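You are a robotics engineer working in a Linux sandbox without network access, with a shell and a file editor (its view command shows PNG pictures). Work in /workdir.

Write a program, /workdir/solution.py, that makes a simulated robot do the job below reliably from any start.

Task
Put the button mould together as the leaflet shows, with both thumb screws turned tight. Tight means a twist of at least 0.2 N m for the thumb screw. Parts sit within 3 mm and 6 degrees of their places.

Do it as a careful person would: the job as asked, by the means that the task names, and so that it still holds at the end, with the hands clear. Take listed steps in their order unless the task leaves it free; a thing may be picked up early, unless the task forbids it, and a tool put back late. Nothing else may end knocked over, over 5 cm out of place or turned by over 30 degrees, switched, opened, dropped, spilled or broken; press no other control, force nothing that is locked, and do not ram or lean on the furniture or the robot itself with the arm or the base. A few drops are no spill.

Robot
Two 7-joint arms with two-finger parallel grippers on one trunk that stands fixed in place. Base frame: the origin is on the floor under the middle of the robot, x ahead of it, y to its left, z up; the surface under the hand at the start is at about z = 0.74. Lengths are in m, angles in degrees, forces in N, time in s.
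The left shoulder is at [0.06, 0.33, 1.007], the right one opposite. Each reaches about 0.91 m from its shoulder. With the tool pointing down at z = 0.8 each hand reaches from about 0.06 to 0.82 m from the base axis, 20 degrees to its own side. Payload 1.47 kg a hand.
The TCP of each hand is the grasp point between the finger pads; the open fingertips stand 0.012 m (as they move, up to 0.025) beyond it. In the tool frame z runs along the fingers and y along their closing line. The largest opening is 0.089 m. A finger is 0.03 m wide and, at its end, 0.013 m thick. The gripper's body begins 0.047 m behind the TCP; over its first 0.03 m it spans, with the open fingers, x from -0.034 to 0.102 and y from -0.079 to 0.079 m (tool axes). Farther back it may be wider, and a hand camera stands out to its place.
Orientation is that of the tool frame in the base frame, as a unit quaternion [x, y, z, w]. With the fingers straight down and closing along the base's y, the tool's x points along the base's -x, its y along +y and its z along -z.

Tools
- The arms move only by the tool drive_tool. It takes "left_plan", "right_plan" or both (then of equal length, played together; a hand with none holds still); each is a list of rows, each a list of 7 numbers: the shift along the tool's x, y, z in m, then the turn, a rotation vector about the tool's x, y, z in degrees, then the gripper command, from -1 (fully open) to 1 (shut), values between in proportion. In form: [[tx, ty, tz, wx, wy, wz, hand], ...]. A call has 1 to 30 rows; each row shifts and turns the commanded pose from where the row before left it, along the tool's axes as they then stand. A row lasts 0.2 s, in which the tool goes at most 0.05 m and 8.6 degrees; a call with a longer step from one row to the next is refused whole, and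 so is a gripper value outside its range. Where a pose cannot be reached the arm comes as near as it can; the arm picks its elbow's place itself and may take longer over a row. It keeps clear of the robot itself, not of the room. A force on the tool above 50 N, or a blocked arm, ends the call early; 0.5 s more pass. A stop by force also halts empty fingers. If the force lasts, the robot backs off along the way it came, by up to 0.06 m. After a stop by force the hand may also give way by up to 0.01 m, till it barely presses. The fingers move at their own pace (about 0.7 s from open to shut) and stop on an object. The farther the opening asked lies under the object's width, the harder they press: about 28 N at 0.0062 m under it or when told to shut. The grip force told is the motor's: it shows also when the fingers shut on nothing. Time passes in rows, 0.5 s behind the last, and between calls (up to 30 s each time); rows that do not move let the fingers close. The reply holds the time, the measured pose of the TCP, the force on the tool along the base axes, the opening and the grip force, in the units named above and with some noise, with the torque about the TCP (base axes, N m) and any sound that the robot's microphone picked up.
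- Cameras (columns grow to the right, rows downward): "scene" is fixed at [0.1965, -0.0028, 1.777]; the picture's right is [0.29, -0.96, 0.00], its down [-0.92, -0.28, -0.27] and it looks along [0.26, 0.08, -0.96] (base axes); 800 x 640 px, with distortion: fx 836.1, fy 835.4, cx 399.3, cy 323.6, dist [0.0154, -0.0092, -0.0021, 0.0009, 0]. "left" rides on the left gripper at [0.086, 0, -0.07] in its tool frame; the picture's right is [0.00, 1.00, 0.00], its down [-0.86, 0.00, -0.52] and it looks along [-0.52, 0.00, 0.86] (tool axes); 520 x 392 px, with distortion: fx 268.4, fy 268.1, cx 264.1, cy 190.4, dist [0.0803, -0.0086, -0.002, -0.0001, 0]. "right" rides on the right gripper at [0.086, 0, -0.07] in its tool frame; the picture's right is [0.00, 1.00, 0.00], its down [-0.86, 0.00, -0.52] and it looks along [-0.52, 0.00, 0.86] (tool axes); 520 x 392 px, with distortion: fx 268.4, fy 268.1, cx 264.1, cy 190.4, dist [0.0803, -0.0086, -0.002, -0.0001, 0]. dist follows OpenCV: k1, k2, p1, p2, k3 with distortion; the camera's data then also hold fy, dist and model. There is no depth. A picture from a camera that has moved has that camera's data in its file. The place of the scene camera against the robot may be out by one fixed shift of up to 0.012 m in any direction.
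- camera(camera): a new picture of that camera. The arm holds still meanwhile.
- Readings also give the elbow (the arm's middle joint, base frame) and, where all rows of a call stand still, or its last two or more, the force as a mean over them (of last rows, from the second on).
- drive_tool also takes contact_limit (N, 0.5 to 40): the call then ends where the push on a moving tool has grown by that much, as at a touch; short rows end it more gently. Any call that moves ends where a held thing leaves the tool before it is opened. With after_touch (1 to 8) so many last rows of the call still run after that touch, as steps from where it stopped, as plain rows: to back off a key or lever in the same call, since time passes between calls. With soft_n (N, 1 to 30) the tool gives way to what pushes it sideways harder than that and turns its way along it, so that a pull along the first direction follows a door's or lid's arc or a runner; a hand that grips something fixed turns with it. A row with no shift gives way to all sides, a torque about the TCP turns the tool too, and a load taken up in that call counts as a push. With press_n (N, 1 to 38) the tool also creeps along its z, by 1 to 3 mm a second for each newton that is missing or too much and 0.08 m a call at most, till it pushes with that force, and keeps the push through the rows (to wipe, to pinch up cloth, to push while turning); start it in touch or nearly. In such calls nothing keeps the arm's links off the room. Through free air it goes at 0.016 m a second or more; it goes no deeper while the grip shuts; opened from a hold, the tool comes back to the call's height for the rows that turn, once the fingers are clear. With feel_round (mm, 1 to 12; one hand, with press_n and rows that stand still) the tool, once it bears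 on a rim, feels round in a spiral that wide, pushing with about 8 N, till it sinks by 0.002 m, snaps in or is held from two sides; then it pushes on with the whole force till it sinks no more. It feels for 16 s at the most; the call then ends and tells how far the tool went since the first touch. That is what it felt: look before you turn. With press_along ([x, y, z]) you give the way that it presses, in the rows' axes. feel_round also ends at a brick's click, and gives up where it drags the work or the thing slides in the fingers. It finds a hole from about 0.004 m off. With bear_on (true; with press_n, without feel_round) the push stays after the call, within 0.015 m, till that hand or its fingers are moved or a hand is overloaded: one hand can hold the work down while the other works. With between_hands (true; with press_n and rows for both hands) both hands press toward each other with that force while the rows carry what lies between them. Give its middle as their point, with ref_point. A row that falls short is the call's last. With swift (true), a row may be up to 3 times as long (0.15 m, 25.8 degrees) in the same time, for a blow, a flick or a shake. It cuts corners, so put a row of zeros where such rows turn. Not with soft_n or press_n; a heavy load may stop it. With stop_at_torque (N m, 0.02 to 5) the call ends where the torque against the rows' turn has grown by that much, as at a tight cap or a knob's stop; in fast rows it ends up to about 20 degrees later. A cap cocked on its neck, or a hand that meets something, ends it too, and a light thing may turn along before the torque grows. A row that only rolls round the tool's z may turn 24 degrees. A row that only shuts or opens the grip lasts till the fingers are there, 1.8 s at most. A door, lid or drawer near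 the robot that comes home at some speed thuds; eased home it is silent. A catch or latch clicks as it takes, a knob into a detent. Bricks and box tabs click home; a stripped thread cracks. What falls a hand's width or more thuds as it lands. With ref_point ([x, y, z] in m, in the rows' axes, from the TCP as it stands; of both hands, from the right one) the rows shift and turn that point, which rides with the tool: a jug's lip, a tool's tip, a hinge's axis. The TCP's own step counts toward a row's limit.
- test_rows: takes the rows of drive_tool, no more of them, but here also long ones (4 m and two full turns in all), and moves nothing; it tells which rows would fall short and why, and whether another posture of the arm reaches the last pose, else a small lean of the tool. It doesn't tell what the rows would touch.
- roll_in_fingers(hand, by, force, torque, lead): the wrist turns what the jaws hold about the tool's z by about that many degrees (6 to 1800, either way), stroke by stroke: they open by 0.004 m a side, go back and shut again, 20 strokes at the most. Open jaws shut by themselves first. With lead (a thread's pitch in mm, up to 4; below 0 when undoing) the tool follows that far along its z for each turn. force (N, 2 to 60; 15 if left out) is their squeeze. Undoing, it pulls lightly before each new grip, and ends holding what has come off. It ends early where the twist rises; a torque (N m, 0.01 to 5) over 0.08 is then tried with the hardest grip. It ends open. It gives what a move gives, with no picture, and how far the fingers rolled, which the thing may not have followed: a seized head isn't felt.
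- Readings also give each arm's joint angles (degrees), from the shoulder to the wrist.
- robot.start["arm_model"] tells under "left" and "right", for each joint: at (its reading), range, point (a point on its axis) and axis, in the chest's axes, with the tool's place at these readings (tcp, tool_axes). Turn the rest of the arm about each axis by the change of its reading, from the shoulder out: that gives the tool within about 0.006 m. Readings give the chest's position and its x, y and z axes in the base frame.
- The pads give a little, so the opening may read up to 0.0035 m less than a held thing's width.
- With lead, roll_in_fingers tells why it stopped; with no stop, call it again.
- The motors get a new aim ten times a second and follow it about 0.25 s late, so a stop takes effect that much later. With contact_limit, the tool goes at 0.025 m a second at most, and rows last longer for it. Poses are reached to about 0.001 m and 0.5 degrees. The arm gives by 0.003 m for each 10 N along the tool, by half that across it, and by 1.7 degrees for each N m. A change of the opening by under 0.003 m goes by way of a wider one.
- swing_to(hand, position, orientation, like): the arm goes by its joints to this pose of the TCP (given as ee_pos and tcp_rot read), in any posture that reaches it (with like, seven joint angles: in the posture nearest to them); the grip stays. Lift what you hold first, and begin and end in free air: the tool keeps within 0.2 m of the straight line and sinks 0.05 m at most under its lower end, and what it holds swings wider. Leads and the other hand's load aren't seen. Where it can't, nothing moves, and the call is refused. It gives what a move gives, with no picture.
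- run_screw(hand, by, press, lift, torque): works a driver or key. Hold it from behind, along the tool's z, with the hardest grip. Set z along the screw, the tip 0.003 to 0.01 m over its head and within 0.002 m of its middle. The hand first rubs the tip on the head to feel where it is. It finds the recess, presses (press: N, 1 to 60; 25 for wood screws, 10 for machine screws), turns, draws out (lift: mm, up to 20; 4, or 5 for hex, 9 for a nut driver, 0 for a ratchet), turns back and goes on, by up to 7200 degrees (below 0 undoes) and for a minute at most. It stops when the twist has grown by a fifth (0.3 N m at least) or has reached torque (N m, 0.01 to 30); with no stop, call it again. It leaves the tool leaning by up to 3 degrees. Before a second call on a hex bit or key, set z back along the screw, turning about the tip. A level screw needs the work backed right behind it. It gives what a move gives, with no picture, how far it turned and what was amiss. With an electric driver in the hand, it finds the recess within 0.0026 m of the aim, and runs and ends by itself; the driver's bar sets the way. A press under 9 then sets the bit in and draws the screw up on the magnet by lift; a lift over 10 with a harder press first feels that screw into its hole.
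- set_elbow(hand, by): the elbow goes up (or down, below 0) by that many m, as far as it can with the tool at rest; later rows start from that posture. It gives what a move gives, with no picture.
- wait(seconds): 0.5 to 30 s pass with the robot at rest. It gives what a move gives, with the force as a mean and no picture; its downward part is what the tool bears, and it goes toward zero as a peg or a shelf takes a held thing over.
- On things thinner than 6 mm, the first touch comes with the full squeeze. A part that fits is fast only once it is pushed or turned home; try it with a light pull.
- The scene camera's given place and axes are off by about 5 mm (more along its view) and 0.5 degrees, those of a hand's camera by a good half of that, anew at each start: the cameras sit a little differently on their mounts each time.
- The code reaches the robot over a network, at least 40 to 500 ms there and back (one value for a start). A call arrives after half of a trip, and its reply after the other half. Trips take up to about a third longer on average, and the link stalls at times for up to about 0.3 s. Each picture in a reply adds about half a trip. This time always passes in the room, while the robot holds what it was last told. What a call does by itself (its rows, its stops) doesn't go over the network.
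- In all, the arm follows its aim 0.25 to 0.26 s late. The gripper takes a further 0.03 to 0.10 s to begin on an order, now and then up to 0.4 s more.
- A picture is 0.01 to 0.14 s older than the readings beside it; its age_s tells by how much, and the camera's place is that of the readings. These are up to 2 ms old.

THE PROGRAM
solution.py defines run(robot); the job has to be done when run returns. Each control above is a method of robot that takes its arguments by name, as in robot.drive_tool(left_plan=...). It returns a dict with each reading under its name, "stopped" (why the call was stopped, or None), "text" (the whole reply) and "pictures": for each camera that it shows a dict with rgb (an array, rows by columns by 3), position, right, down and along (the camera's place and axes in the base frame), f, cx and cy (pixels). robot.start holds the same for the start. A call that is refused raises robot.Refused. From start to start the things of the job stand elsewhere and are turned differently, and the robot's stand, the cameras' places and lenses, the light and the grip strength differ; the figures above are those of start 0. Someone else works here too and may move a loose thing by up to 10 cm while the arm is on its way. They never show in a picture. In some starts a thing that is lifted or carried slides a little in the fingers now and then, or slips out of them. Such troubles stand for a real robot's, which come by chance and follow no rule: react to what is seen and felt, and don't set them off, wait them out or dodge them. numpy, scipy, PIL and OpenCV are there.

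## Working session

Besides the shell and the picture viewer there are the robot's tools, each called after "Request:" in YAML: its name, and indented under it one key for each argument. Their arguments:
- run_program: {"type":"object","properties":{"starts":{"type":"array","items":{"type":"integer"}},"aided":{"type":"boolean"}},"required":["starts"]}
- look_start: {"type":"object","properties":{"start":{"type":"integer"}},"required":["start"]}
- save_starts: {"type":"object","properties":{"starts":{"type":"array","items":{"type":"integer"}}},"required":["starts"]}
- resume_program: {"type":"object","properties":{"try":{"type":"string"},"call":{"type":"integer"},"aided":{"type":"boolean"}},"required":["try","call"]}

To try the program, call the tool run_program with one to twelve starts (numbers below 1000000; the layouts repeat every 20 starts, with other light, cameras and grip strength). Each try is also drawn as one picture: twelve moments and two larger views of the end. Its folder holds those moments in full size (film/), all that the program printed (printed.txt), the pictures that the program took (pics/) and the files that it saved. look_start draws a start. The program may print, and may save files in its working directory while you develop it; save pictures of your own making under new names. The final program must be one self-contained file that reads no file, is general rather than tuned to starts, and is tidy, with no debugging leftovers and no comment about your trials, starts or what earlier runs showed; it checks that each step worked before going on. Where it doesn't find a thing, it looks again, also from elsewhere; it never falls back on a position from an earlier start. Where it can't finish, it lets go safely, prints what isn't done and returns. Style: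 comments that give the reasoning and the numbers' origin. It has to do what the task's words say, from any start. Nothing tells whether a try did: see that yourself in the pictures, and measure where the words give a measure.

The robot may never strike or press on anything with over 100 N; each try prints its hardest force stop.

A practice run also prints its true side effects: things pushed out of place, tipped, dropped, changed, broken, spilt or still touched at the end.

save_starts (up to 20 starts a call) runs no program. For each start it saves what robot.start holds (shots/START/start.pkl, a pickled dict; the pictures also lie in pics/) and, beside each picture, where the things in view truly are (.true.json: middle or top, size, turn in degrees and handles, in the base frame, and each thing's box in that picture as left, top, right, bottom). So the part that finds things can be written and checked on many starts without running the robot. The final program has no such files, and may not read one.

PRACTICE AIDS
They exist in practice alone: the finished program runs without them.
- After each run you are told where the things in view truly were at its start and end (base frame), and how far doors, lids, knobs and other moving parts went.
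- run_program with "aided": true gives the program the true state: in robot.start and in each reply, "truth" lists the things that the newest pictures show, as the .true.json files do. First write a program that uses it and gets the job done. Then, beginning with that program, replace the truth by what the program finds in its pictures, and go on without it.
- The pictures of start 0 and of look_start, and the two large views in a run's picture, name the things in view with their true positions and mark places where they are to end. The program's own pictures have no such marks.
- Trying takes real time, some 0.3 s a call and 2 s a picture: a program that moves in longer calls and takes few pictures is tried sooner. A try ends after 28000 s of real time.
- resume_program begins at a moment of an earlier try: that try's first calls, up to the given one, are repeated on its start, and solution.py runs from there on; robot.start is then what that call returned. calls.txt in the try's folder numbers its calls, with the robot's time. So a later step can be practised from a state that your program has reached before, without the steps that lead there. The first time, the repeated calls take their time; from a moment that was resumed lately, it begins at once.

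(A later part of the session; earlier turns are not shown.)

```bash
cd /workdir; cat src/f_view.py src/g_find.py
```

```text
# ---------------------------------------------------------------- pictures

def ramp(value, low, high):
    return np.clip((value - low) / (high - low), 0, 1)


def paint(mask, points, value):
    cv2.fillConvexPoly(mask, cv2.convexHull(np.clip(points, -4000, 4000).round().astype(np.int32)), value)


class View:
    """A hand camera's picture.

    It is placed by the hand's own readings, not by the place that comes with it: for the right
    arm the two differ by 1.5 mm, more than a hole forgives.
    """

    def __init__(self, arm, picture, other):
        self.arm, self.tool, self.lens = arm, arm.pose, picture
        self.rgb = picture["rgb"].astype(np.float32)
        self.clear = np.ones(self.rgb.shape[:2], np.uint8)      # where no hand or arm is in the way
        knuckles = [[(-PAD, .012 * side, -.085), (PAD, .07 * side, -.045)] for side in (-1, 1)]
        for box in [*hand_boxes(arm.opening, arm.opening)[2:], *np.array(knuckles)]:
            paint(self.clear, self.project(carry(self.tool, corners_of([box]))), 0)
        self.clear[-12:] = 0                                    # the gripper's body
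        cube = np.array([*product((-1, 1), repeat=3)])
        centres, radii = other.balls(other.joints[None])
        self.clear &= 1 - self.shadow([*(centres[0, :, None] + radii[:, None, None] * cube),
                                       *(carry(other.pose, corners_of([box])) for box in hand_boxes(0, WIDEST))])
        self.clear = cv2.erode(self.clear, np.ones((7, 7)))
        self.cues = self.colour_cues()

    def tone(self, thing):
        """An image in which the thing is brighter than all around it, if there is one.

        A spring's coils are full of edges and its outline is lost in its shadow, but it is bluer
        than anything else.
        """
        if thing is SPRING:
            return 80 * np.log((self.rgb[..., 2] + 6) / (self.rgb[..., 1] + 6))
        return self.rgb[..., 0] if isinstance(thing, Block) else None

    def colour_cues(self):
        """Maps from 0 to 1 of each material.

        In logs of red and of blue over green, the mat reads (-0.72, -0.4), grey (0.05, -0.1),
        copper (0.58, -0.67), brass (0.3, -0.9) and the springs (-0.36, 0.37); the light and the
        camera move these by up to 0.1. Brightness is taken against the mat's.
        """
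        red, green, blue = np.moveaxis(np.log(cv2.GaussianBlur(self.rgb, (0, 0), .7) + 6), -1, 0)
        warm, cool = red - green, blue - green
        mat = self.clear & (warm <= np.percentile(warm[self.clear > 0], 15))
        bright = green - np.median(green[mat > 0])
        plain = np.minimum(ramp(cool, .15, 0), ramp(warm - cool, .65, .45))
        return {"mat": np.minimum(ramp(warm, -.3, -.42), plain),
                "pale": np.minimum(ramp(bright, -.5, .05), ramp(warm, -.22, -.05)),
                "copper": ramp(warm - cool, .45, .75),
                "blue": ramp(cool, 0, .18),
                "black": np.minimum(plain, np.maximum(   # a screw's end faces mirror the mat
                    np.minimum(ramp(warm, -.4, -.15), ramp(bright, .25, -.15)), ramp(bright, -.7, -1.1)))}

    def place(self, mount=None):
        return self.tool @ self.arm.camera @ nudge(self.arm.mount if mount is None else mount)

    def project(self, points, mount=None):
        """Pixels (column, row) of points in the base frame; OpenCV's lens model."""
        place = self.place(mount)
        x, y, z = np.moveaxis((points - place[:3, 3]) @ place[:3, :3], -1, 0)
        x, y = x / np.maximum(z, 1e-4), y / np.maximum(z, 1e-4)
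        k1, k2, p1, p2, k3 = self.lens["dist"]
        r2 = np.minimum(x * x + y * y, 2.5)             # beyond the picture's corners it would fold
        radial = 1 + r2 * (k1 + r2 * (k2 + r2 * k3))
        xy, xx, yy = np.clip(x * y, -2, 2), np.minimum(x * x, 2), np.minimum(y * y, 2)
        return np.stack([self.lens["f"] * (x * radial + 2 * p1 * xy + p2 * (r2 + 2 * xx)) + self.lens["cx"],
                         self.lens["fy"] * (y * radial + 2 * p2 * xy + p1 * (r2 + 2 * yy)) + self.lens["cy"]],
                        -1)

    def sample(self, image, pixels):
        """An image's values at pixels in a two-dimensional array; 0 outside the picture."""
        return cv2.remap(image.astype(np.float32), np.clip(pixels, -9, 999).astype(np.float32), None,
                         cv2.INTER_LINEAR)

    def sees(self, points):
        return self.sample(self.clear, self.project(points)[None])[0] > .99

    def shadow(self, shapes):
        """A mask of where these convex clouds of points stand in the picture."""
        mask = np.zeros_like(self.clear)
        for points in shapes:
            if (carry(inverse(self.place()), points)[:, 2] > .02).all():
                paint(mask, self.project(points), 1)
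        return mask


# ---------------------------------------------------------------- finding things roughly

class Chart:
    """One cue on a level plane, put together from several views. Rows run along x, columns along y."""

    def __init__(self, views, cue, height, window, step, hidden=()):
        self.step = step
        xs, ys = (np.arange(a, b, step) for a, b in zip(*window))
        self.grid = np.stack(np.meshgrid(xs, ys, [BENCH + height], indexing="ij"), -1)[:, :, 0]
        total, seen, self.most = np.zeros((3, len(xs), len(ys)), np.float32)
        for view in views:
            pixels = view.project(self.grid)
            # Steep views count most: in them a tall thing covers little but its own place.
            steep = unit(view.place()[:3, 3] - self.grid)[..., 2]
            weight = view.sample(view.clear > view.shadow(hidden), pixels) * (steep > .45) * steep ** 6
            values = view.sample(view.cues[cue], pixels)
            if cue == "copper":         # a flat top may glare white; the other views then decide
                weight *= view.sample(view.rgb[..., 1] < .8 * view.rgb[..., 1].max(), pixels)
            total += weight * values
            seen += weight
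            self.most = np.maximum(self.most, values * (weight > 0))
        self.values = total / np.maximum(seen, 1e-6)

    def match(self, pattern, reach, angles, count):
        """The best places of a pattern, a function of x and y in its own frame: (score, pose)."""
        ticks = self.step * np.arange(-int(reach / self.step), int(reach / self.step) + 1)
        x, y = np.meshgrid(ticks, ticks, indexing="ij")
        best, turned = np.full(self.values.shape, -9.), np.zeros(self.values.shape)
        for angle in angles:
            c, s = np.cos(np.radians(angle)), np.sin(np.radians(angle))
            score = cv2.filter2D(self.values, -1, pattern(c * x + s * y, c * y - s * x).astype(np.float32),
                                 borderType=cv2.BORDER_CONSTANT)
            turned[score > best] = angle
            best = np.maximum(best, score)
        found = []
        for _ in range(count):
            peak = np.unravel_index(best.argmax(), best.shape)
            found.append((best[peak], shift(self.grid[peak]) @ turn(Z, turned[peak])))
            best[np.linalg.norm(self.grid - self.grid[peak], axis=2) < max(.018, reach / 2)] = -9
        return found


def share(region):
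    return region / max(region.sum(), 1)


def block_pattern(block):
    """Scores 1 for a pale face with dark holes and a dark margin."""
    def pattern(x, y):
        beyond = np.maximum(abs(x) - block.half[0], abs(y) - block.half[1])
        holes = np.any([np.hypot(x - a, y - b) < radius for a, b, radius in block.holes], axis=0)
        weight = min(.5, 6 * holes.sum() / (beyond < 0).sum())
        return (share((beyond < 0) & ~holes) - weight * share(holes)
                - (1 - weight) * share((beyond > 0) & (beyond < .012)))
    return pattern


def leaflet_pattern(x, y):
    """The lowest 3 cm of the leaflet, with bare mat before and beside it."""
    sheet = (x > 0) & (x < .03) & (abs(y) < LEAFLET_HALF)
    before = (x < 0) & (x > -.02) & (abs(y) < LEAFLET_HALF)
    beside = (x > 0) & (x < .02) & (abs(y) > LEAFLET_HALF) & (abs(y) < LEAFLET_HALF + .04)
    return share(sheet) - .8 * share(before) - .2 * share(beside)


def standing_pattern(kind):
    def pattern(x, y):
        beyond = np.hypot(x, y) - kind.radius(kind.face)
        return share(beyond < 0) - .7 * share((beyond > .002) & (beyond < .008))
    return pattern


def lying_pattern(kind):
    def pattern(x, y):
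        beyond = np.maximum(abs(y) - kind.radius(x + kind.length / 2), abs(x) - kind.length / 2)
        return share(beyond < 0) - share((beyond > .002) & (beyond < .008))
    return pattern


def lying_pose(kind, middle):
    """The pose of a part that lies with its middle at this place and its top toward the place's x.

    It rests on its widest ring and, if it is top-heavy like a screw, on its foot.
    """
    widest = max(kind.profile, key=lambda ring: ring[1])
    rise = np.arctan2(widest[1] - kind.radius(.001), widest[0]) if kind is SCREW else 0
    axis = np.cos(rise) * middle[:3, 0] + np.sin(rise) * Z
    level = BENCH + widest[1] * np.cos(rise) + (kind.length / 2 - widest[0]) * np.sin(rise)
    return along(np.append(middle[:2, 3], level) - kind.length / 2 * axis, axis)


# ---------------------------------------------------------------- measuring by edges

def circle(count):
    """Points on a unit circle, and its tangents there."""
    angles = np.linspace(0, 2 * np.pi, count, endpoint=False)
    points = np.column_stack([np.cos(angles), np.sin(angles), 0 * angles])
    return points, np.cross(Z, points)


def block_outline(block, rim):
    """Points on the edges of a block's face, and tangents that have the face on their right."""
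    points, tangents = [], []
    for x, y, radius in block.holes:
        ring, tangent = circle(int(12 + 1500 * radius))
        points.append((x, y, 0) + radius * ring)
        tangents.append(tangent)
    corners = np.array([(1, 1, 0), (1, -1, 0), (-1, -1, 0), (-1, 1, 0), (1, 1, 0)]) * (*block.half, 0)
    for a, b in zip(corners, corners[1:]) if rim else ():
        points.append(np.linspace(a, b, int(np.linalg.norm(b - a) / .005))[1:-1])
        tangents.append(np.tile(unit(b - a), (len(points[-1]), 1)))
    return np.vstack(points), np.vstack(tangents)


def part_shapes(kind, pose):
    """A part as a row of convex pieces."""
    hoops = carry(pose, rings(kind, 24))
    return [np.vstack(pair) for pair in zip(hoops, hoops[1:])]


def part_outline(kind, pose, view, floor):
    """Points on a round part's outline above the floor, and tangents that have it on their right."""
    eye = carry(inverse(pose), view.place()[None, :3, 3])[0]
    heights = np.arange(.0015, kind.length - .001, .002)
    radii = kind.radius(heights)
    slopes = (kind.radius(heights + .0005) - kind.radius(heights - .0005)) / .001
    grazing = (radii + slopes * (eye[2] - heights)) / np.hypot(*eye[:2])    # cosine of the flank's angle
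    flank = (abs(slopes) < .6) & (abs(grazing) < .95)
    points, tangents, faces = [], [], []
    for side in (-1, 1):
        angles = np.arctan2(eye[1], eye[0]) + side * np.arccos(grazing[flank])
        outward = np.column_stack([np.cos(angles), np.sin(angles), 0 * angles])
        points.append(radii[flank, None] * outward + heights[flank, None] * Z)
        tangents.append(slopes[flank, None] * outward + Z)
        faces.append(np.zeros(len(angles), bool))
    for height in kind.rims:
        ring, tangent = circle(int(16 + 1800 * kind.radius(height)))
        points.append(kind.radius(height) * ring + height * Z)
        tangents.append(tangent)
        # The rim of an end that faces the camera shows all round.
        faces.append(np.full(len(ring), kind is not SPRING and height == kind.face and eye[2] > height + .01))
    points, tangents, faces = map(np.concatenate, (points, tangents, faces))
    placed = carry(pose, points)
    pixels, normals = across(view, placed, tangents @ pose[:3, :3].T)
    beside = view.sample(view.shadow(part_shapes(kind, pose)), pixels + 1.6 * np.array([normals, -normals]))
    keep = (faces | (beside.min(0) < .5)) & (placed[:, 2] > floor)
    tangents[beside[0] < beside[1]] *= -1
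    return points[keep], tangents[keep]


def across(view, points, tangents):
    """The pixels of points on an edge, and the unit directions across it in the picture."""
    pixels = view.project(points)
    way = unit(view.project(points + 1e-4 * tangents) - pixels + 1e-9)
    return pixels, np.column_stack([-way[:, 1], way[:, 0]])


def edges_near(view, pixels, normals, reach, tone):
    """How far along each normal the strongest edge lies, to a fraction of a pixel; and if one does.

    The tone must grow along the normal; without one, any change of colour counts.
    """
    steps = np.arange(-reach - 2, reach + 2.01, .25)
    lines = view.sample(view.rgb if tone is None else tone, pixels[:, None] + steps[:, None] * normals[:, None])
    slopes = 4 * gaussian_filter1d(lines, 3, axis=1, order=1)[:, 7:-7]
    if tone is None:
        slopes, lines = np.linalg.norm(slopes, axis=2) / np.sqrt(3), lines.mean(2)
    steps = steps[7:-7]
    before, middle, after = slopes[:, :-2], slopes[:, 1:-1], slopes[:, 2:]
    peaks = np.where((middle >= before) & (middle > after), middle, 0)
    pick = np.arange(len(pixels)), (peaks * np.exp(-.7 * (steps[1:-1] / reach) ** 2)).argmax(1)
    bend = np.minimum(before[pick] - 2 * middle[pick] + after[pick], -1e-6)
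    offsets = steps[1:-1][pick[1]] + .25 * np.clip(.5 * (before[pick] - after[pick]) / bend, -1, 1)
    return offsets, peaks[pick] > 1.2 + .02 * abs(lines).mean(1)      # the grain stays under this


SLIDE, SLIDE_AND_TURN, STAND_FREE = np.eye(6)[:2], np.eye(6)[[0, 1, 5]], np.eye(6)[[0, 1, 2, 5]]


def fit(views, thing, pose, freedoms, doubt, floor=0., calibrate=False):
    """Moves a thing's pose until its edges lie on those in the pictures.

    `freedoms` are rows of shifts and turns in the base's axes, and `doubt` is how far off the
    pose may be. With `calibrate`, the camera's place on the hand is fitted too. Gives the pose and
    the share of its edges that were found within a pixel.
    """
    flat, arm = isinstance(thing, Block), views[0].arm
    middle = shift(pose[:3, 3] + (0 if flat else thing.length / 2 * pose[:3, 2]))
    count, first = len(freedoms), pose

    def moved(x):
        return middle @ nudge(x[:count] @ freedoms) @ inverse(middle) @ first

    def marks(pose, doubt):
        for view in views:
            points, tangents = (block_outline(thing, not calibrate) if flat
                                else part_outline(thing, pose, view, floor))
            seen = view.sees(carry(pose, points)) if len(points) else []
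            if np.sum(seen) > 8:
                pixels, normals = across(view, carry(pose, points[seen]), tangents[seen] @ pose[:3, :3].T)
                reach = max(1.5, doubt * view.lens["f"] / np.linalg.norm(view.place()[:3, 3] - middle[:3, 3]))
                tone = view.tone(thing)
                offsets, found = edges_near(view, pixels, normals, reach, tone)
                if tone is not None and found.any():    # a bright thing blooms by up to a pixel all round
                    offsets -= np.clip(np.median(offsets[found]), -1, 1)
                yield view, points[seen], pixels + offsets[:, None] * normals, normals, found, offsets, reach

    def misfit(x, marked):
        errors = [((view.project(carry(moved(x), points), x[count:] if calibrate else None) - edges)
                   * normals).sum(1)[found] / max(.3, reach / 4)
                  for view, points, edges, normals, found, _, reach in marked]
        return np.concatenate([*errors, x / .01])       # what the edges leave open stays as it was

    x = np.zeros(count + 6 * calibrate)
    if calibrate:
        x[count:] = arm.mount
    for share_of_doubt in (1, .6, .35, .2, .1):
        x = least_squares(misfit, x, args=([*marks(moved(x), doubt * share_of_doubt)],), loss="cauchy",
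                          x_scale=1e-3, max_nfev=12).x
        if calibrate:
            arm.mount = x[count:]
    hits = [found & (abs(offsets) < 1) for *_, found, offsets, _ in marks(moved(x), 0)]
    return moved(x), np.concatenate(hits).mean() if hits else 0.


# ---------------------------------------------------------------- finding the things

REACHABLE = ((.1, -.62), (.98, .68))    # the corners of what both hands can reach


def steepest(views, point, count=3):
    """The views that show a point most nearly from above."""
    showing = [view for view in views if view.sees(point[None])[0]]
    return sorted(showing, key=lambda view: -unit(view.place()[:3, 3] - point)[2])[:count]


def brightness(views, points):
    return np.mean([view.sample(view.rgb[..., 0], view.project(points)[None])[0] for view in views], 0)


def find_limits(room, views):
    """Finds the leaflet and the mat's ends: the bench's edge, the wall and the next workplace."""
    chart = Chart(views, "mat", 0, REACHABLE, .003)
    mat, xs, ys = chart.most > .5, chart.grid[:, 0, 0], chart.grid[0, :, 1]
    rows = mat.mean(1) > .2
    front = xs[rows.argmax()]
    columns = mat[(xs > front + .03) & (xs < front + .35)].mean(0) > .6
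    if not (rows.any() and columns.any()):
        return False
    room.front, room.neighbour, room.wall = front, ys[columns].min(), ys[columns].max()
    chart = Chart(views, "pale", 0, room.window, .004)
    (score, pose), = chart.match(leaflet_pattern, LEAFLET_HALF + .05, range(-40, 41), 1)
    note("limits", room.front, room.neighbour, room.wall, pose[:2, 3], score)  # DEV
    room.leaflet = pose if score > .6 else None
    return score > .6


def find_block(room, views, block):
    """Puts a block into the room, if the views show it."""
    room.blocks.pop(block, None)
    chart = Chart(views, "pale", block.top, room.window, .002, room.shapes(parts=False))
    best, most = None, .6
    for _, guess in chart.match(block_pattern(block), np.hypot(*block.half) + .012,
                                range(0, 360 if block is RACK else 180, 4), 3):
        above = steepest(views, guess[:3, 3], 1)
        if above and not room.block_at(guess[:3, 3]):
            # With its height left free, the fit forgives a camera that is not yet calibrated.
            pose, score = fit(above, block, guess, STAND_FREE, .008)
            if score > most and abs(pose[2, 3] - guess[2, 3]) < .012:
                best, most = shift((guess[2, 3] - pose[2, 3]) * Z) @ pose, score
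    if best is None:
        return
    above = steepest(views, best[:3, 3], 2)
    if block in (BASE, PLATE):          # their ends differ only by the pin's hole, which shows dark
        (x, y), = PIN_HOLES
        hole, opposite = brightness(above[:1], carry(best, np.array([(x, y, 0), (-x, -y, 0)])))
        best = best @ turn(Z, 180 * (hole > opposite))
    room.blocks[block], _ = fit(above, block, best, SLIDE_AND_TURN, .003)


def measure(room, views, part, doubt):
    """The part as the views show it near where it is thought to be."""
    pose, score = fit(views, part.kind, part.pose, SLIDE if part.stands else SLIDE_AND_TURN, doubt,
                      room.floor_at(part.middle) + .001)
    return Part(part.kind, pose, score)


def guesses(room, views, kind, standing, window):
    """Parts that the colours suggest, standing or lying on the bench."""
    height = kind.face if standing else kind.width / 2
    hidden = [shape for shape in room.shapes() if not BENCH < shape[:, 2].max() < BENCH + height]
    chart = Chart(views, kind.cue, height, window, .002, hidden)
    if standing:
        places = chart.match(standing_pattern(kind), .024, [0], kind.count + 5)
    else:
        places = chart.match(lying_pattern(kind), kind.length / 2 + .012, range(0, 360, 8), kind.count + 5)
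    places = [place for score, place in places if score > .2 and not room.block_at(place[:3, 3])]
    if standing:
        return [Part(kind, shift((*place[:2, 3], BENCH))) for place in places]
    flips = (0, 45, 90, 135) if kind is SPRING else (0, 180)    # from above, a lying spring is a square
    return [Part(kind, lying_pose(kind, place @ turn(Z, flip))) for place in places for flip in flips]


def homes(room, kind):
    """The pillars come in their rack, and the pin in its block."""
    block, places = {PILLAR: (RACK, RACK_PLACES), PIN: (STAND, ((0, 0),))}.get(kind, (None, ()))
    return [Part(kind, room.blocks[block] @ shift((*place, -block.top))) for place in places
            if block in room.blocks]


def overlap(a, b):
    along_a, along_b = (np.linspace(part.at(.004), part.at(part.kind.length - .004), 12) for part in (a, b))
    return np.linalg.norm(along_a[:, None] - along_b, axis=2).min() < .008


def find_parts(room, views, window):
    """Replaces what is known of the loose parts in a window by what the views show.

    True parts show 0.7 or more of their edges and chance fits up to 0.5; a pale pillar in its pale
    rack shows 0.5 or more, and its empty hole up to 0.35.
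    """
    def inside(part):
        return (window[0] < part.middle[:2]).all() and (part.middle[:2] < window[1]).all()

    room.loose = [part for part in room.loose if not inside(part)]
    for kind in KINDS:
        # A spring looks much the same standing or lying, so both are weighed at once.
        ways = {SPRING: [(True, False)], SCREW: [(False,)]}.get(kind, [(), (True,), (False,)])
        for stances in ways:
            if not room.missing(kind):
                break
            parts = [part for standing in stances for part in guesses(room, views, kind, standing, window)]
            parts = [measure(room, above, part, .004) for part in (parts if stances else homes(room, kind))
                     if inside(part) and (above := steepest(views, part.middle))]
            note(kind.name, stances, [(np.round(p.middle[:2] * 1000).tolist(), round(float(p.score), 2)) for p in parts])  # DEV
            for part in sorted(parts, key=lambda part: -part.score):
                if (part.score > (.6 if stances else .42) and room.missing(kind)
                        and not any(overlap(part, other) for other in room.loose)):
                    room.loose.append(part)
```

```bash
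cd /workdir; cat src/h_hands.py src/i_survey.py src/j_job.py
```

```text
# ---------------------------------------------------------------- moving about

class Hands:
    """Both arms, moved only along ways that the room allows."""

    def __init__(self, robot):
        self.robot = robot
        readings = dict(robot.start)
        self.left, self.right = self.arms = [Arm(robot, readings, side) for side in ("left", "right")]
        self.room = Room(self.arms)

    def other(self, arm):
        return self.right if arm is self.left else self.left

    def by_nearness(self, point):
        return sorted(self.arms, key=lambda arm: apart(arm.points[0], point))

    def busy_first(self):
        return sorted(self.arms, key=lambda arm: -abs(arm.joints - arm.resting).max())

    def look(self, arm):
        return View(arm, self.robot.camera(camera=arm.side)["pictures"][arm.side], self.other(arm))

    def swing(self, arm, joints, goal, halvings=3):
        """One swing. The robot may refuse a long one that it takes in pieces."""
        try:
            stopped = arm.swing(joints, goal)
        except self.robot.Refused as refusal:
            if not halvings:
                raise Trouble(f"the {arm.side} arm refused a swing: {refusal}") from None
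            half = (arm.joints + joints) / 2
            self.swing(arm, half, arm.forward(half[None])[0][0], halvings - 1)
            return self.swing(arm, joints, goal, halvings - 1)
        if stopped:
            raise Trouble(f"a swing of the {arm.side} arm was stopped: {stopped}")

    def travel(self, arm, joints, goal):
        """Swings to a posture; tells whether there was a free way."""
        route = self.room.route(arm, joints)
        if route is not None:
            for via in route[:-1]:
                self.swing(arm, via, arm.forward(via[None])[0][0])
            self.swing(arm, joints, goal)
        return route is not None

    def go(self, reach):
        """Goes to the top of a reach. One hand works at a time, while the other rests."""
        self.rest(self.other(reach.arm))
        if not self.travel(reach.arm, reach.joints, reach.high):
            raise Trouble(f"the {reach.arm.side} arm has no free way")

    def go_to_any(self, arm, poses):
        """Goes to the handiest of these poses; tells whether there was one."""
        poses, outline = np.array(poses), corners_of(hand_boxes(arm.opening, arm.opening))
        found = self.room.stances(arm, poses, poses, outline, arm.joints)[:4]
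        if found:
            self.rest(self.other(arm))
        return any(self.travel(arm, joints, poses[k]) for _, k, joints in found)

    def rest(self, arm):
        if abs(arm.joints - arm.resting).max() > .02:
            if not self.travel(arm, arm.resting, arm.forward(arm.resting[None])[0][0]):
                raise Trouble(f"the {arm.side} arm has no free way back")
            arm.resting = arm.joints

    def make_room(self):
        """Draws both hands back to their own sides, above all that may stand on the bench."""
        height = BENCH + LEAFLET_HEIGHT + .06
        for arm in self.arms:
            if arm.pose[2, 3] < height - .03:
                arm.rise(height - .02 - arm.pose[2, 3])
                arm.resting = arm.joints
        for arm, spot in ((self.right, (.33, -.42, height)), (self.left, (.3, .3, height))):
            if not self.go_to_any(arm, [shift(spot) @ turn(Z, 180) @ DOWN]):
                raise Trouble(f"the {arm.side} arm cannot be drawn back")
            arm.resting = arm.joints

    def look_down(self, arm, x, y, height):
        """A picture from straight above a point, or None if the hand cannot get there."""
        for yaws in ((180,), (150, 210), (120, 240, 90, 270, 0)):
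            cameras = [shift((x, y, BENCH + height)) @ turn(Z, yaw) @ DOWN @ turn(Z, 90) for yaw in yaws]
            if self.go_to_any(arm, np.array(cameras) @ inverse(arm.camera)):
                return self.look(arm)
        return None


# ---------------------------------------------------------------- taking stock

class Survey(Hands):
    """Fills the room with what the hand cameras show."""

    HEIGHT = .43                # of the camera over the bench: the fingers then clear the leaflet

    def views_from(self, spots):
        """Pictures from high above these spots, each by the hand on its side."""
        views = []
        for arm in self.busy_first():
            own = [spot for spot in spots if self.by_nearness(spot)[0] is arm]
            while own:
                own.sort(key=lambda spot: -apart(spot, arm.pose[:3, 3]))
                views.append(self.look_down(arm, *own.pop(), self.HEIGHT))
        return [view for view in views if view]

    def views_round(self, arm, point, height=.15, yaws=(90, 180, 270)):
        """Close pictures of a point from as many of three sides as the hand can get to."""
        views, above = [], shift((*point[:2], BENCH + height))
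        for yaw in yaws:
            if any(self.go_to_any(arm, [above @ turn(Z, yaw + more) @ DOWN]) for more in (0, 20, -20, 40, -40)):
                views.append(self.look(arm))
        return views

    def close_views(self, point):
        """Close pictures of a point from at least two sides, by whichever hand can take them."""
        for height, arm in product((.16, .22, .33), self.by_nearness(point)):
            if arm.aim < WIDEST:
                arm.fingers(WIDEST)
            if len(views := self.views_round(arm, point, height)) > 1:
                return views
        raise Trouble("neither hand gets near enough for a close look")

    def explore(self):
        """Finds the bench's limits and the base, and calibrates both cameras on it."""
        room, views = self.room, []
        self.make_room()
        for spots in (product((.38, .64), (.2, -.2)), product((.3, .5, .7), (.3, .03, -.25))):
            views += self.views_from([*spots])
            if find_limits(room, views):
                find_block(room, views, BASE)
                if BASE in room.blocks:
                    break
        else:
            raise Trouble("the bench with the mould's base was not found")
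        close = [view for arm in self.busy_first()
                 for view in self.calibrate(arm, [view for view in views if view.arm is arm])]
        room.blocks[BASE], score = fit(close, BASE, room.blocks[BASE], SLIDE_AND_TURN, .002)
        note("base", room.blocks[BASE][:3, 3] * 1000, score)  # DEV
        if score < .7:
            raise Trouble("the two cameras do not agree on the base's place")

    def calibrate(self, arm, far):
        """Looks at the base from three sides, which tells the camera's error from the base's place."""
        rough, close = self.room.blocks[BASE], []
        for height, yaws in ((.15, (90, 180, 270)), (.19, (225, 135, 45))):
            close += self.views_round(arm, rough[:3, 3], height, yaws)
            arm.mount = np.zeros(6)
            base, score = fit(close + far, BASE, rough, SLIDE_AND_TURN, .008, calibrate=True)
            note("calibrated", arm.side, len(close), score, arm.mount * 1000)  # DEV
            if score > .8 and len(close) > 2:
                self.room.blocks[BASE] = base
                return close
        raise Trouble(f"the {arm.side} camera could not be calibrated on the base")

    def take_stock(self):
        """Finds all loose things afresh, from more places while any is missing."""
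        room, views = self.room, []
        y = room.blocks[BASE][1, 3]
        for behind, beside in (((.08, .33), (.34, .09, -.22)), ((.05, .2, .45), (.38, .21, -.06, -.36))):
            views += self.views_from([(room.front + a, y + b) for a, b in product(behind, beside)])
            for block in (RACK, STAND) if room.plate_is_on else (PLATE, RACK, STAND):
                find_block(room, views, block)
            if PLATE in room.blocks and not len(room.rest):
                room.rest = carry(room.blocks[PLATE], REST)
            find_parts(room, views, room.window)
            # Which way a fallen part lies shows only from near by.
            for part in [part for part in room.loose if not part.stands and part.kind is not SCREW]:
                find_parts(room, self.close_views(part.middle), (part.middle[:2] - .06, part.middle[:2] + .06))
            note("stock", {b.name: np.round(p[:2, 3] * 1000).tolist() for b, p in room.blocks.items()}, [room.missing(k) for k in KINDS])  # DEV
            if PLATE in room.blocks and not any(map(room.missing, KINDS)):
                return


# ---------------------------------------------------------------- carrying

class Carrier(Survey):
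    """Takes things up and leaves them, by sight and by touch."""

    failures = 0                # how often the present step has failed

    def plan(self, thing, sources, targets, holds, cloud):
        """The two ends of a carry: for the nearer hand if it can do it and has not failed twice."""
        for arm in self.by_nearness(sources[0, :3, 3])[::-1 if self.failures == 2 else 1]:
            if found := plan_carry(self.room, thing, sources, targets, holds, cloud, arm):
                note("plan", thing.name, arm.side, [(round(180 - lean_of(r.low)), round(float(r.cost), 1), round(r.opening * 1000)) for r in found])  # DEV
                return found
        return None

    def plan_part(self, part, targets, cloud, tilts=SLANTS):
        sources, holds = ((spun(part.pose), standing_holds(part.kind)) if part.stands
                          else (part.pose[None], lying_holds(part, tilts)))
        return self.plan(part.kind, sources, targets, [*holds], cloud)

    def check(self, arm, thing, pose, doubt):
        """A thing's pose as the hand now sees it. It may have been moved since it was found."""
        view = self.look(arm)
        if thing is PLATE:
            seen, score = fit([view], PLATE, pose, SLIDE_AND_TURN, doubt)
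        else:
            part = measure(self.room, [view], Part(thing, pose), doubt)
            seen, score = part.pose, part.score
        note("check", thing.name, pose[:3, 3] * 1000, (seen - pose)[:3, 3] * 1000, round(score, 2))  # DEV
        if score < .45 or apart(seen[:3, 3], pose[:3, 3]) > 2.5 * doubt:
            raise Trouble(f"the {thing.name} is not seen where it was")
        return seen

    def approach(self, thing, reach, fixed=False):
        """Brings the open fingers round a thing, looking twice on the way. Gives its pose.

        A `fixed` thing's place is known better than a picture tells it.
        """
        arm, pose = reach.arm, reach.thing
        arm.fingers(reach.opening)
        self.go(reach)
        top = carry(pose, skin(thing))[:, 2].max()
        tips = carry(reach.low, corners_of(hand_boxes(reach.opening, reach.opening)))[:, 2].min()
        over = shift((top + .008 - tips) * Z)
        pose = pose if fixed else self.check(arm, thing, pose, .004)
        arm.line(over @ pose @ reach.hold)
        pose = pose if fixed else self.check(arm, thing, pose, .003)
        if apart((pose @ reach.hold)[:3, 3], arm.pose[:3, 3]) > .002:
            arm.line(over @ pose @ reach.hold)
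        arm.line(pose @ reach.hold, .01, contact_limit=8)
        if arm.pose[2, 3] - (pose @ reach.hold)[2, 3] > .003:
            raise Trouble(f"the fingers met something on their way round the {thing.name}")
        return pose

    def feel_grip(self, arm, thing):
        if not arm.holds(thing):
            raise Trouble(f"the fingers stand {arm.opening * 1000:.0f} mm apart and do not hold the {thing.name}")

    def lower(self, thing, reach, goal, depth):
        """Lowers a held thing until it is down, with the tool at the goal. Tells whether it got there.

        On the way it has to enter a hole of that depth, or go over a pillar of that height; where
        it lands on the rim, it feels for the way in. It may have slid down the fingers by as much
        as they hold of it, 38 mm at most, and is then down before the tool is.
        """
        arm = reach.arm
        self.go(reach)
        for radius in (3, 6):
            arm.line(shift((depth + .04) * Z) @ goal)
            self.feel_grip(arm, thing)
            self.look(arm)  # DEV
            arm.line(shift(-.002 * Z) @ goal, .01, contact_limit=5)
            touch = arm.pose[2, 3] - goal[2, 3]
            note("left over", (arm.pose - goal)[:3, 3] * 1000)  # DEV
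            if depth and touch > .004 and arm.holds(thing):
                # 3 N: a harder push turns a slim part in the fingers.
                arm.drive([np.zeros(6)] * 2, press_n=3, feel_round=radius, press_along=(-arm.pose[2, :3]).tolist())
                note("left over", (arm.pose - goal)[:3, 3] * 1000)  # DEV
            self.feel_grip(arm, thing)
            # The shallowest hole is 20 mm deep, and on its rim a part stops 18 mm short.
            short = min(touch, arm.pose[2, 3] - goal[2, 3])
            if not depth or short < .016 or touch - short > .015:
                return True
        # A pillar that has slid far stops as if on the rim; but there it would have found the hole.
        return thing is PILLAR and short < thing.length - thing.tips

    def release(self, reach):
        """Opens no wider than the neighbours allow, and draws the fingers off slowly."""
        arm = reach.arm
        arm.fingers(reach.opening)
        arm.load = NOTHING
        arm.rise(.02, .007)
        view = self.look(arm)
        arm.rise(reach.high[2, 3] - arm.pose[2, 3])
        return view

    def move(self, thing, take, leave, depth=0.):
        """Carries a thing from one reach to the other. Gives a close picture of where it was left."""
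        arm = take.arm
        pose = self.approach(thing, take)
        arm.fingers(0)
        self.feel_grip(arm, thing)
        # The fingers centre the thing between them; the rest of the hand's error stays in the hold.
        origin = arm.pose
        error = inverse(pose @ take.hold) @ origin
        hold = take.hold @ shift(error[:3, 3] * (1, 0, 1)) @ turn(Y, np.degrees(error[0, 2]))
        note("hold", thing.name, np.round(hold, 5).tolist())  # DEV
        self.look(arm)  # DEV
        arm.load = carry(inverse(hold), skin(thing)[::20])
        sunk = 0. if thing is PLATE else max(0., round(self.room.floor_at(pose[:3, 3]) - pose[2, 3], 3))
        arm.rise(sunk + .01, .01)
        inject(self, thing, take, leave, depth)  # DEV
        arm.rise(take.high[2, 3] - arm.pose[2, 3])
        self.look(arm)  # DEV
        if self.lower(thing, leave, leave.thing @ hold, depth):
            return self.release(leave)
        # It does not sit in the fingers as thought. Put back as it was taken, it can be taken anew.
        short = arm.pose[2, 3] - (leave.thing @ hold)[2, 3]
        arm.rise(leave.high[2, 3] - arm.pose[2, 3], .02)
        self.lower(thing, take, origin, sunk)
        self.release(take)
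        raise Trouble(f"the {thing.name} stopped {short * 1000:.0f} mm short of its seat")

    def let_go(self):
        """Sets down whatever is still held, and brings the hands up empty and open."""
        for arm in self.busy_first():
            if len(arm.load) and arm.opening > .004:
                arm.rise(BENCH + .02 - arm.pose[2, 3], .02, contact_limit=4)
            arm.load = NOTHING
            if arm.pose[2, 3] < SAFE + .03:
                arm.fingers(max(arm.opening + .008, arm.aim) if arm.aim == 0 else arm.aim)
                arm.rise(SAFE + .04 - arm.pose[2, 3], .015)
            arm.fingers(WIDEST)


# ---------------------------------------------------------------- the job

TOLERANCE, TILT_TOLERANCE = .003, 6     # from the task
TIGHT, TWIST = .2, .35                  # N m: what the task calls tight, and what is asked for


def depth_of(thing):
    """How far over its seat a thing is when it first meets the mould."""
    pillars = PILLAR.length + PILLAR.seat
    return {SPRING: pillars, PLATE: pillars - SPRING.length, SCREW: PLATE_SEAT}.get(thing, .02)


class Job(Carrier):
    """The leaflet's steps."""

    def seen_at(self, views, thing, seat):
        """Where in or on its seat these views show a thing, if they do."""
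        freedoms = np.eye(6) if thing is PLATE else np.eye(6)[:3] if len(views) > 1 else np.eye(6)[2:3]
        floor = self.room.floor_at(seat[:3, 3]) + .001
        pose, score = max((fit(views, thing, shift(share * depth_of(thing) * Z) @ seat, freedoms, .004, floor)
                           for share in (0, .33, .67, 1)), key=lambda found: found[1])
        note("seat", thing.name, len(views), (pose - seat)[:3, 3] * 1000, round(lean_of(pose), 1), round(score, 2))  # DEV
        return pose if score > (.4 if thing is PLATE else .55) else None     # the cores hide much of the plate

    def is_home(self, pose, seat):
        return (pose is not None and np.linalg.norm((pose - seat)[:3, 3]) < TOLERANCE
                and lean_of(pose) < TILT_TOLERANCE)

    def inspect(self, thing, seat, view=None):
        """Tells whether a thing sits in its seat, and notes it if it is there but not home."""
        pose = self.seen_at([view], thing, seat) if view else None
        if not self.is_home(pose, seat):
            pose = self.seen_at(self.close_views(seat[:3, 3]), thing, seat)
        home = self.is_home(pose, seat)
        if pose is not None and thing is PLATE:
            self.room.blocks[PLATE], self.room.plate_is_on = seat if home else pose, home
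        elif pose is not None:
            (self.room.fitted if home else self.room.loose).append(Part(thing, seat if home else pose))
        return home

    def plan_fit(self, part, seat, cloud):
        """A carry to the seat. A slanting grip may have to let go early, with the part well guided."""
        for early in (0,) if part.stands or part.kind is SCREW else (0, .4 * depth_of(part.kind)):
            if found := self.plan_part(part, spun(shift(early * Z) @ seat), cloud):
                return found
        return None

    def move_aside(self, part, seat, later):
        """Puts a part where one grip will suit both it and its seat, with `later` standing about."""
        kind, cloud = part.kind, self.room.cloud(part)
        # A lying part is stood up if it can stand, and else laid down with its top to the robot.
        yaws = [None] * (part.stands or kind is not SCREW) + [180, 135, 225, 90, 270] * (not part.stands)
        for grip in SCREW_GRIPS if kind is SCREW and not part.stands else (kind,):
            taken = Part(grip, part.pose)
            steep = (66, 81, 96, 111) if grip is kind else (81, 89, 97, 111)    # the head is in the way at 66
            if not self.plan_part(taken, part.pose[None], cloud, SLANTS + steep):
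                continue
            for spot, yaw in product(self.room.free_spots(np.vstack([cloud, later])), yaws):
                moved = Part(kind, shift(spot) if yaw is None else lying_pose(kind, shift(spot) @ turn(Z, yaw)))
                found = (self.plan_part(taken, spun(moved.pose), cloud) if yaw is None
                         else self.plan_part(taken, moved.pose[None], cloud, steep))
                if found and self.plan_fit(moved, seat, later):
                    view = self.move(grip, *found)
                    part.pose = measure(self.room, [view], moved, .006).pose
                    return True
        return False

    def clear_the_way(self):
        """Moves aside a screw that the finished mould would shut in."""
        room = self.room
        seat = room.blocks[BASE] @ shift((*SCREW_HOLES[0], THREAD_ENTRY))
        for screw in [part for part in room.loose if part.kind is SCREW]:
            later = room.cloud(screw, finished=True)
            if not self.plan_fit(screw, seat, later):
                self.move_aside(screw, seat, later)

    def fit_part(self, kind, hole):
        room = self.room
        # A screw is first stood in its hole; it reaches its seat by turning.
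        seat = room.blocks[BASE] @ shift((*hole, THREAD_ENTRY if kind is SCREW else kind.seat))
        if room.missing(kind) and self.inspect(kind, seat):     # it may have dropped into place
            return
        parts = sorted((part for part in room.loose if part.kind is kind),
                       key=lambda part: (part.stands, apart(part.middle, seat[:3, 3])))
        for aside, part in product((False, True), parts):
            if not aside or self.move_aside(part, seat, room.cloud(part)):
                if found := self.plan_fit(part, seat, room.cloud(part)):
                    break
        else:
            raise Trouble(f"no {kind.name} is within reach" if parts else f"no {kind.name} was found")
        take, leave = found
        view = self.move(kind, take, leave, depth_of(kind) - (leave.thing - seat)[2, 3])
        room.loose.remove(part)
        if not self.inspect(kind, seat, view):
            raise Trouble(f"the {kind.name} is not seen in its seat")

    def fit_plate(self):
        room = self.room
        seat = room.blocks[BASE] @ shift(PLATE_SEAT * Z)
        if PLATE not in room.blocks and self.inspect(PLATE, seat):
            return
        if PLATE not in room.blocks:
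            raise Trouble("the stripper plate was not found")
        # The fingertips take the eye 10 mm over the face.
        holds = [(0, shift((.01 + tip_of(PLATE.width)) * Z) @ turn(Z, yaw) @ DOWN) for yaw in (0, 180)]
        found = self.plan(PLATE, room.blocks[PLATE][None], seat[None], holds, room.cloud(PLATE))
        if not found:
            raise Trouble("the stripper plate is not within reach")
        view = self.move(PLATE, *found, depth_of(PLATE))
        del room.blocks[PLATE]
        if not self.inspect(PLATE, seat, view):
            raise Trouble("the stripper plate is not seen in its seat")

    def tighten(self, hole):
        """Turns a screw until the wrist feels the twist asked for."""
        room, seat = self.room, self.room.seat(SCREW, hole)
        screw = min(room.fitted, key=lambda part: apart(part.middle, seat[:3, 3]))
        _, hold = next(standing_holds(SCREW))
        for arm in self.busy_first():
            if reach := best_reach(room, arm, SCREW, spun(screw.pose), hold, room.cloud(screw), arm.joints,
                                   (.007,), .06):
                break
        else:
            raise Trouble("a thumb screw is not within reach")
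        self.approach(SCREW, reach, fixed=True)
        for _ in range(4):      # a call turns about 1000 degrees, and its 8 mm of thread take 2300
            reply = arm.call("roll_in_fingers", hand=arm.side, by=1440, lead=1000 * PITCH, torque=TWIST)
            screw.pose[2, 3] = max(seat[2, 3], screw.pose[2, 3] - PITCH * reply.get("fingers rolled", 0) / 360)
            if stopped := reply["stopped"]:
                break
        self.release(reach)
        slipped = re.search(r"(\d+\.\d+) N m", stopped or "")
        if not ("rose to the torque" in (stopped or "") or slipped and float(slipped[1]) > 1.25 * TIGHT):
            raise Trouble(f"a thumb screw does not come tight: {stopped or 'it turns on and on'}")
        screw.pose = seat

    def look_over(self):
        """Checks from three sides that the plate and both screws are down in their places."""
        room = self.room
        views = self.close_views(room.blocks[BASE][:3, 3])
        for thing, seat in ((PLATE, room.blocks[PLATE]), *((SCREW, room.seat(SCREW, hole)) for hole in SCREW_HOLES)):
            if not self.is_home(self.seen_at(views, thing, seat), seat):
                raise Trouble(f"the {thing.name} is not seen down in its place")

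    def steps(self):
        """What is to be done, in order: (name, method, arguments)."""
        yield "finding the base", self.explore, ()
        yield "freeing the screws", self.clear_the_way, ()
        for kind in KINDS:
            if kind is SCREW:
                yield "fitting the stripper plate", self.fit_plate, ()
            # The far seats come first, while no part stands in front of them.
            for number, hole in enumerate(SEATS[kind][::-1], 1):
                yield f"fitting {kind.name} {number}", self.fit_part, (kind, hole)
        # The second screw presses the plate down further, so the first is then tried again.
        for number, name in ((0, "tightening screw 1"), (1, "tightening screw 2"), (0, "trying screw 1 again")):
            yield name, self.tighten, (SCREW_HOLES[::-1][number],)
        yield "the final check", self.look_over, ()

    def assemble(self):
        """Works through the steps, trying each up to five times. Gives those that are not done."""
        todo, stale = [*self.steps()], False
        while todo and self.failures < 5:
            name, step, arguments = todo[0]
            try:
                if self.failures:
                    self.let_go()
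                if stale and step != self.explore:
                    self.take_stock()
                step(*arguments)
                todo, self.failures, stale = todo[1:], 0, step == self.explore
            except Trouble as trouble:
                print(f"While {name}: {trouble}.")
                note("TROUBLE", trouble)  # DEV
                self.failures, stale = self.failures + 1, True
        return [name for name, _, _ in todo]


def run(robot):
    job = Job(robot)
    undone = job.assemble()
    try:
        job.let_go()
        for arm in job.busy_first():
            job.rest(arm)
    except Trouble as trouble:
        print(f"While drawing the hands back: {trouble}.")
    print(f"Not done: {', '.join(undone)}." if undone else "The mould is assembled and both screws are tight.")
```

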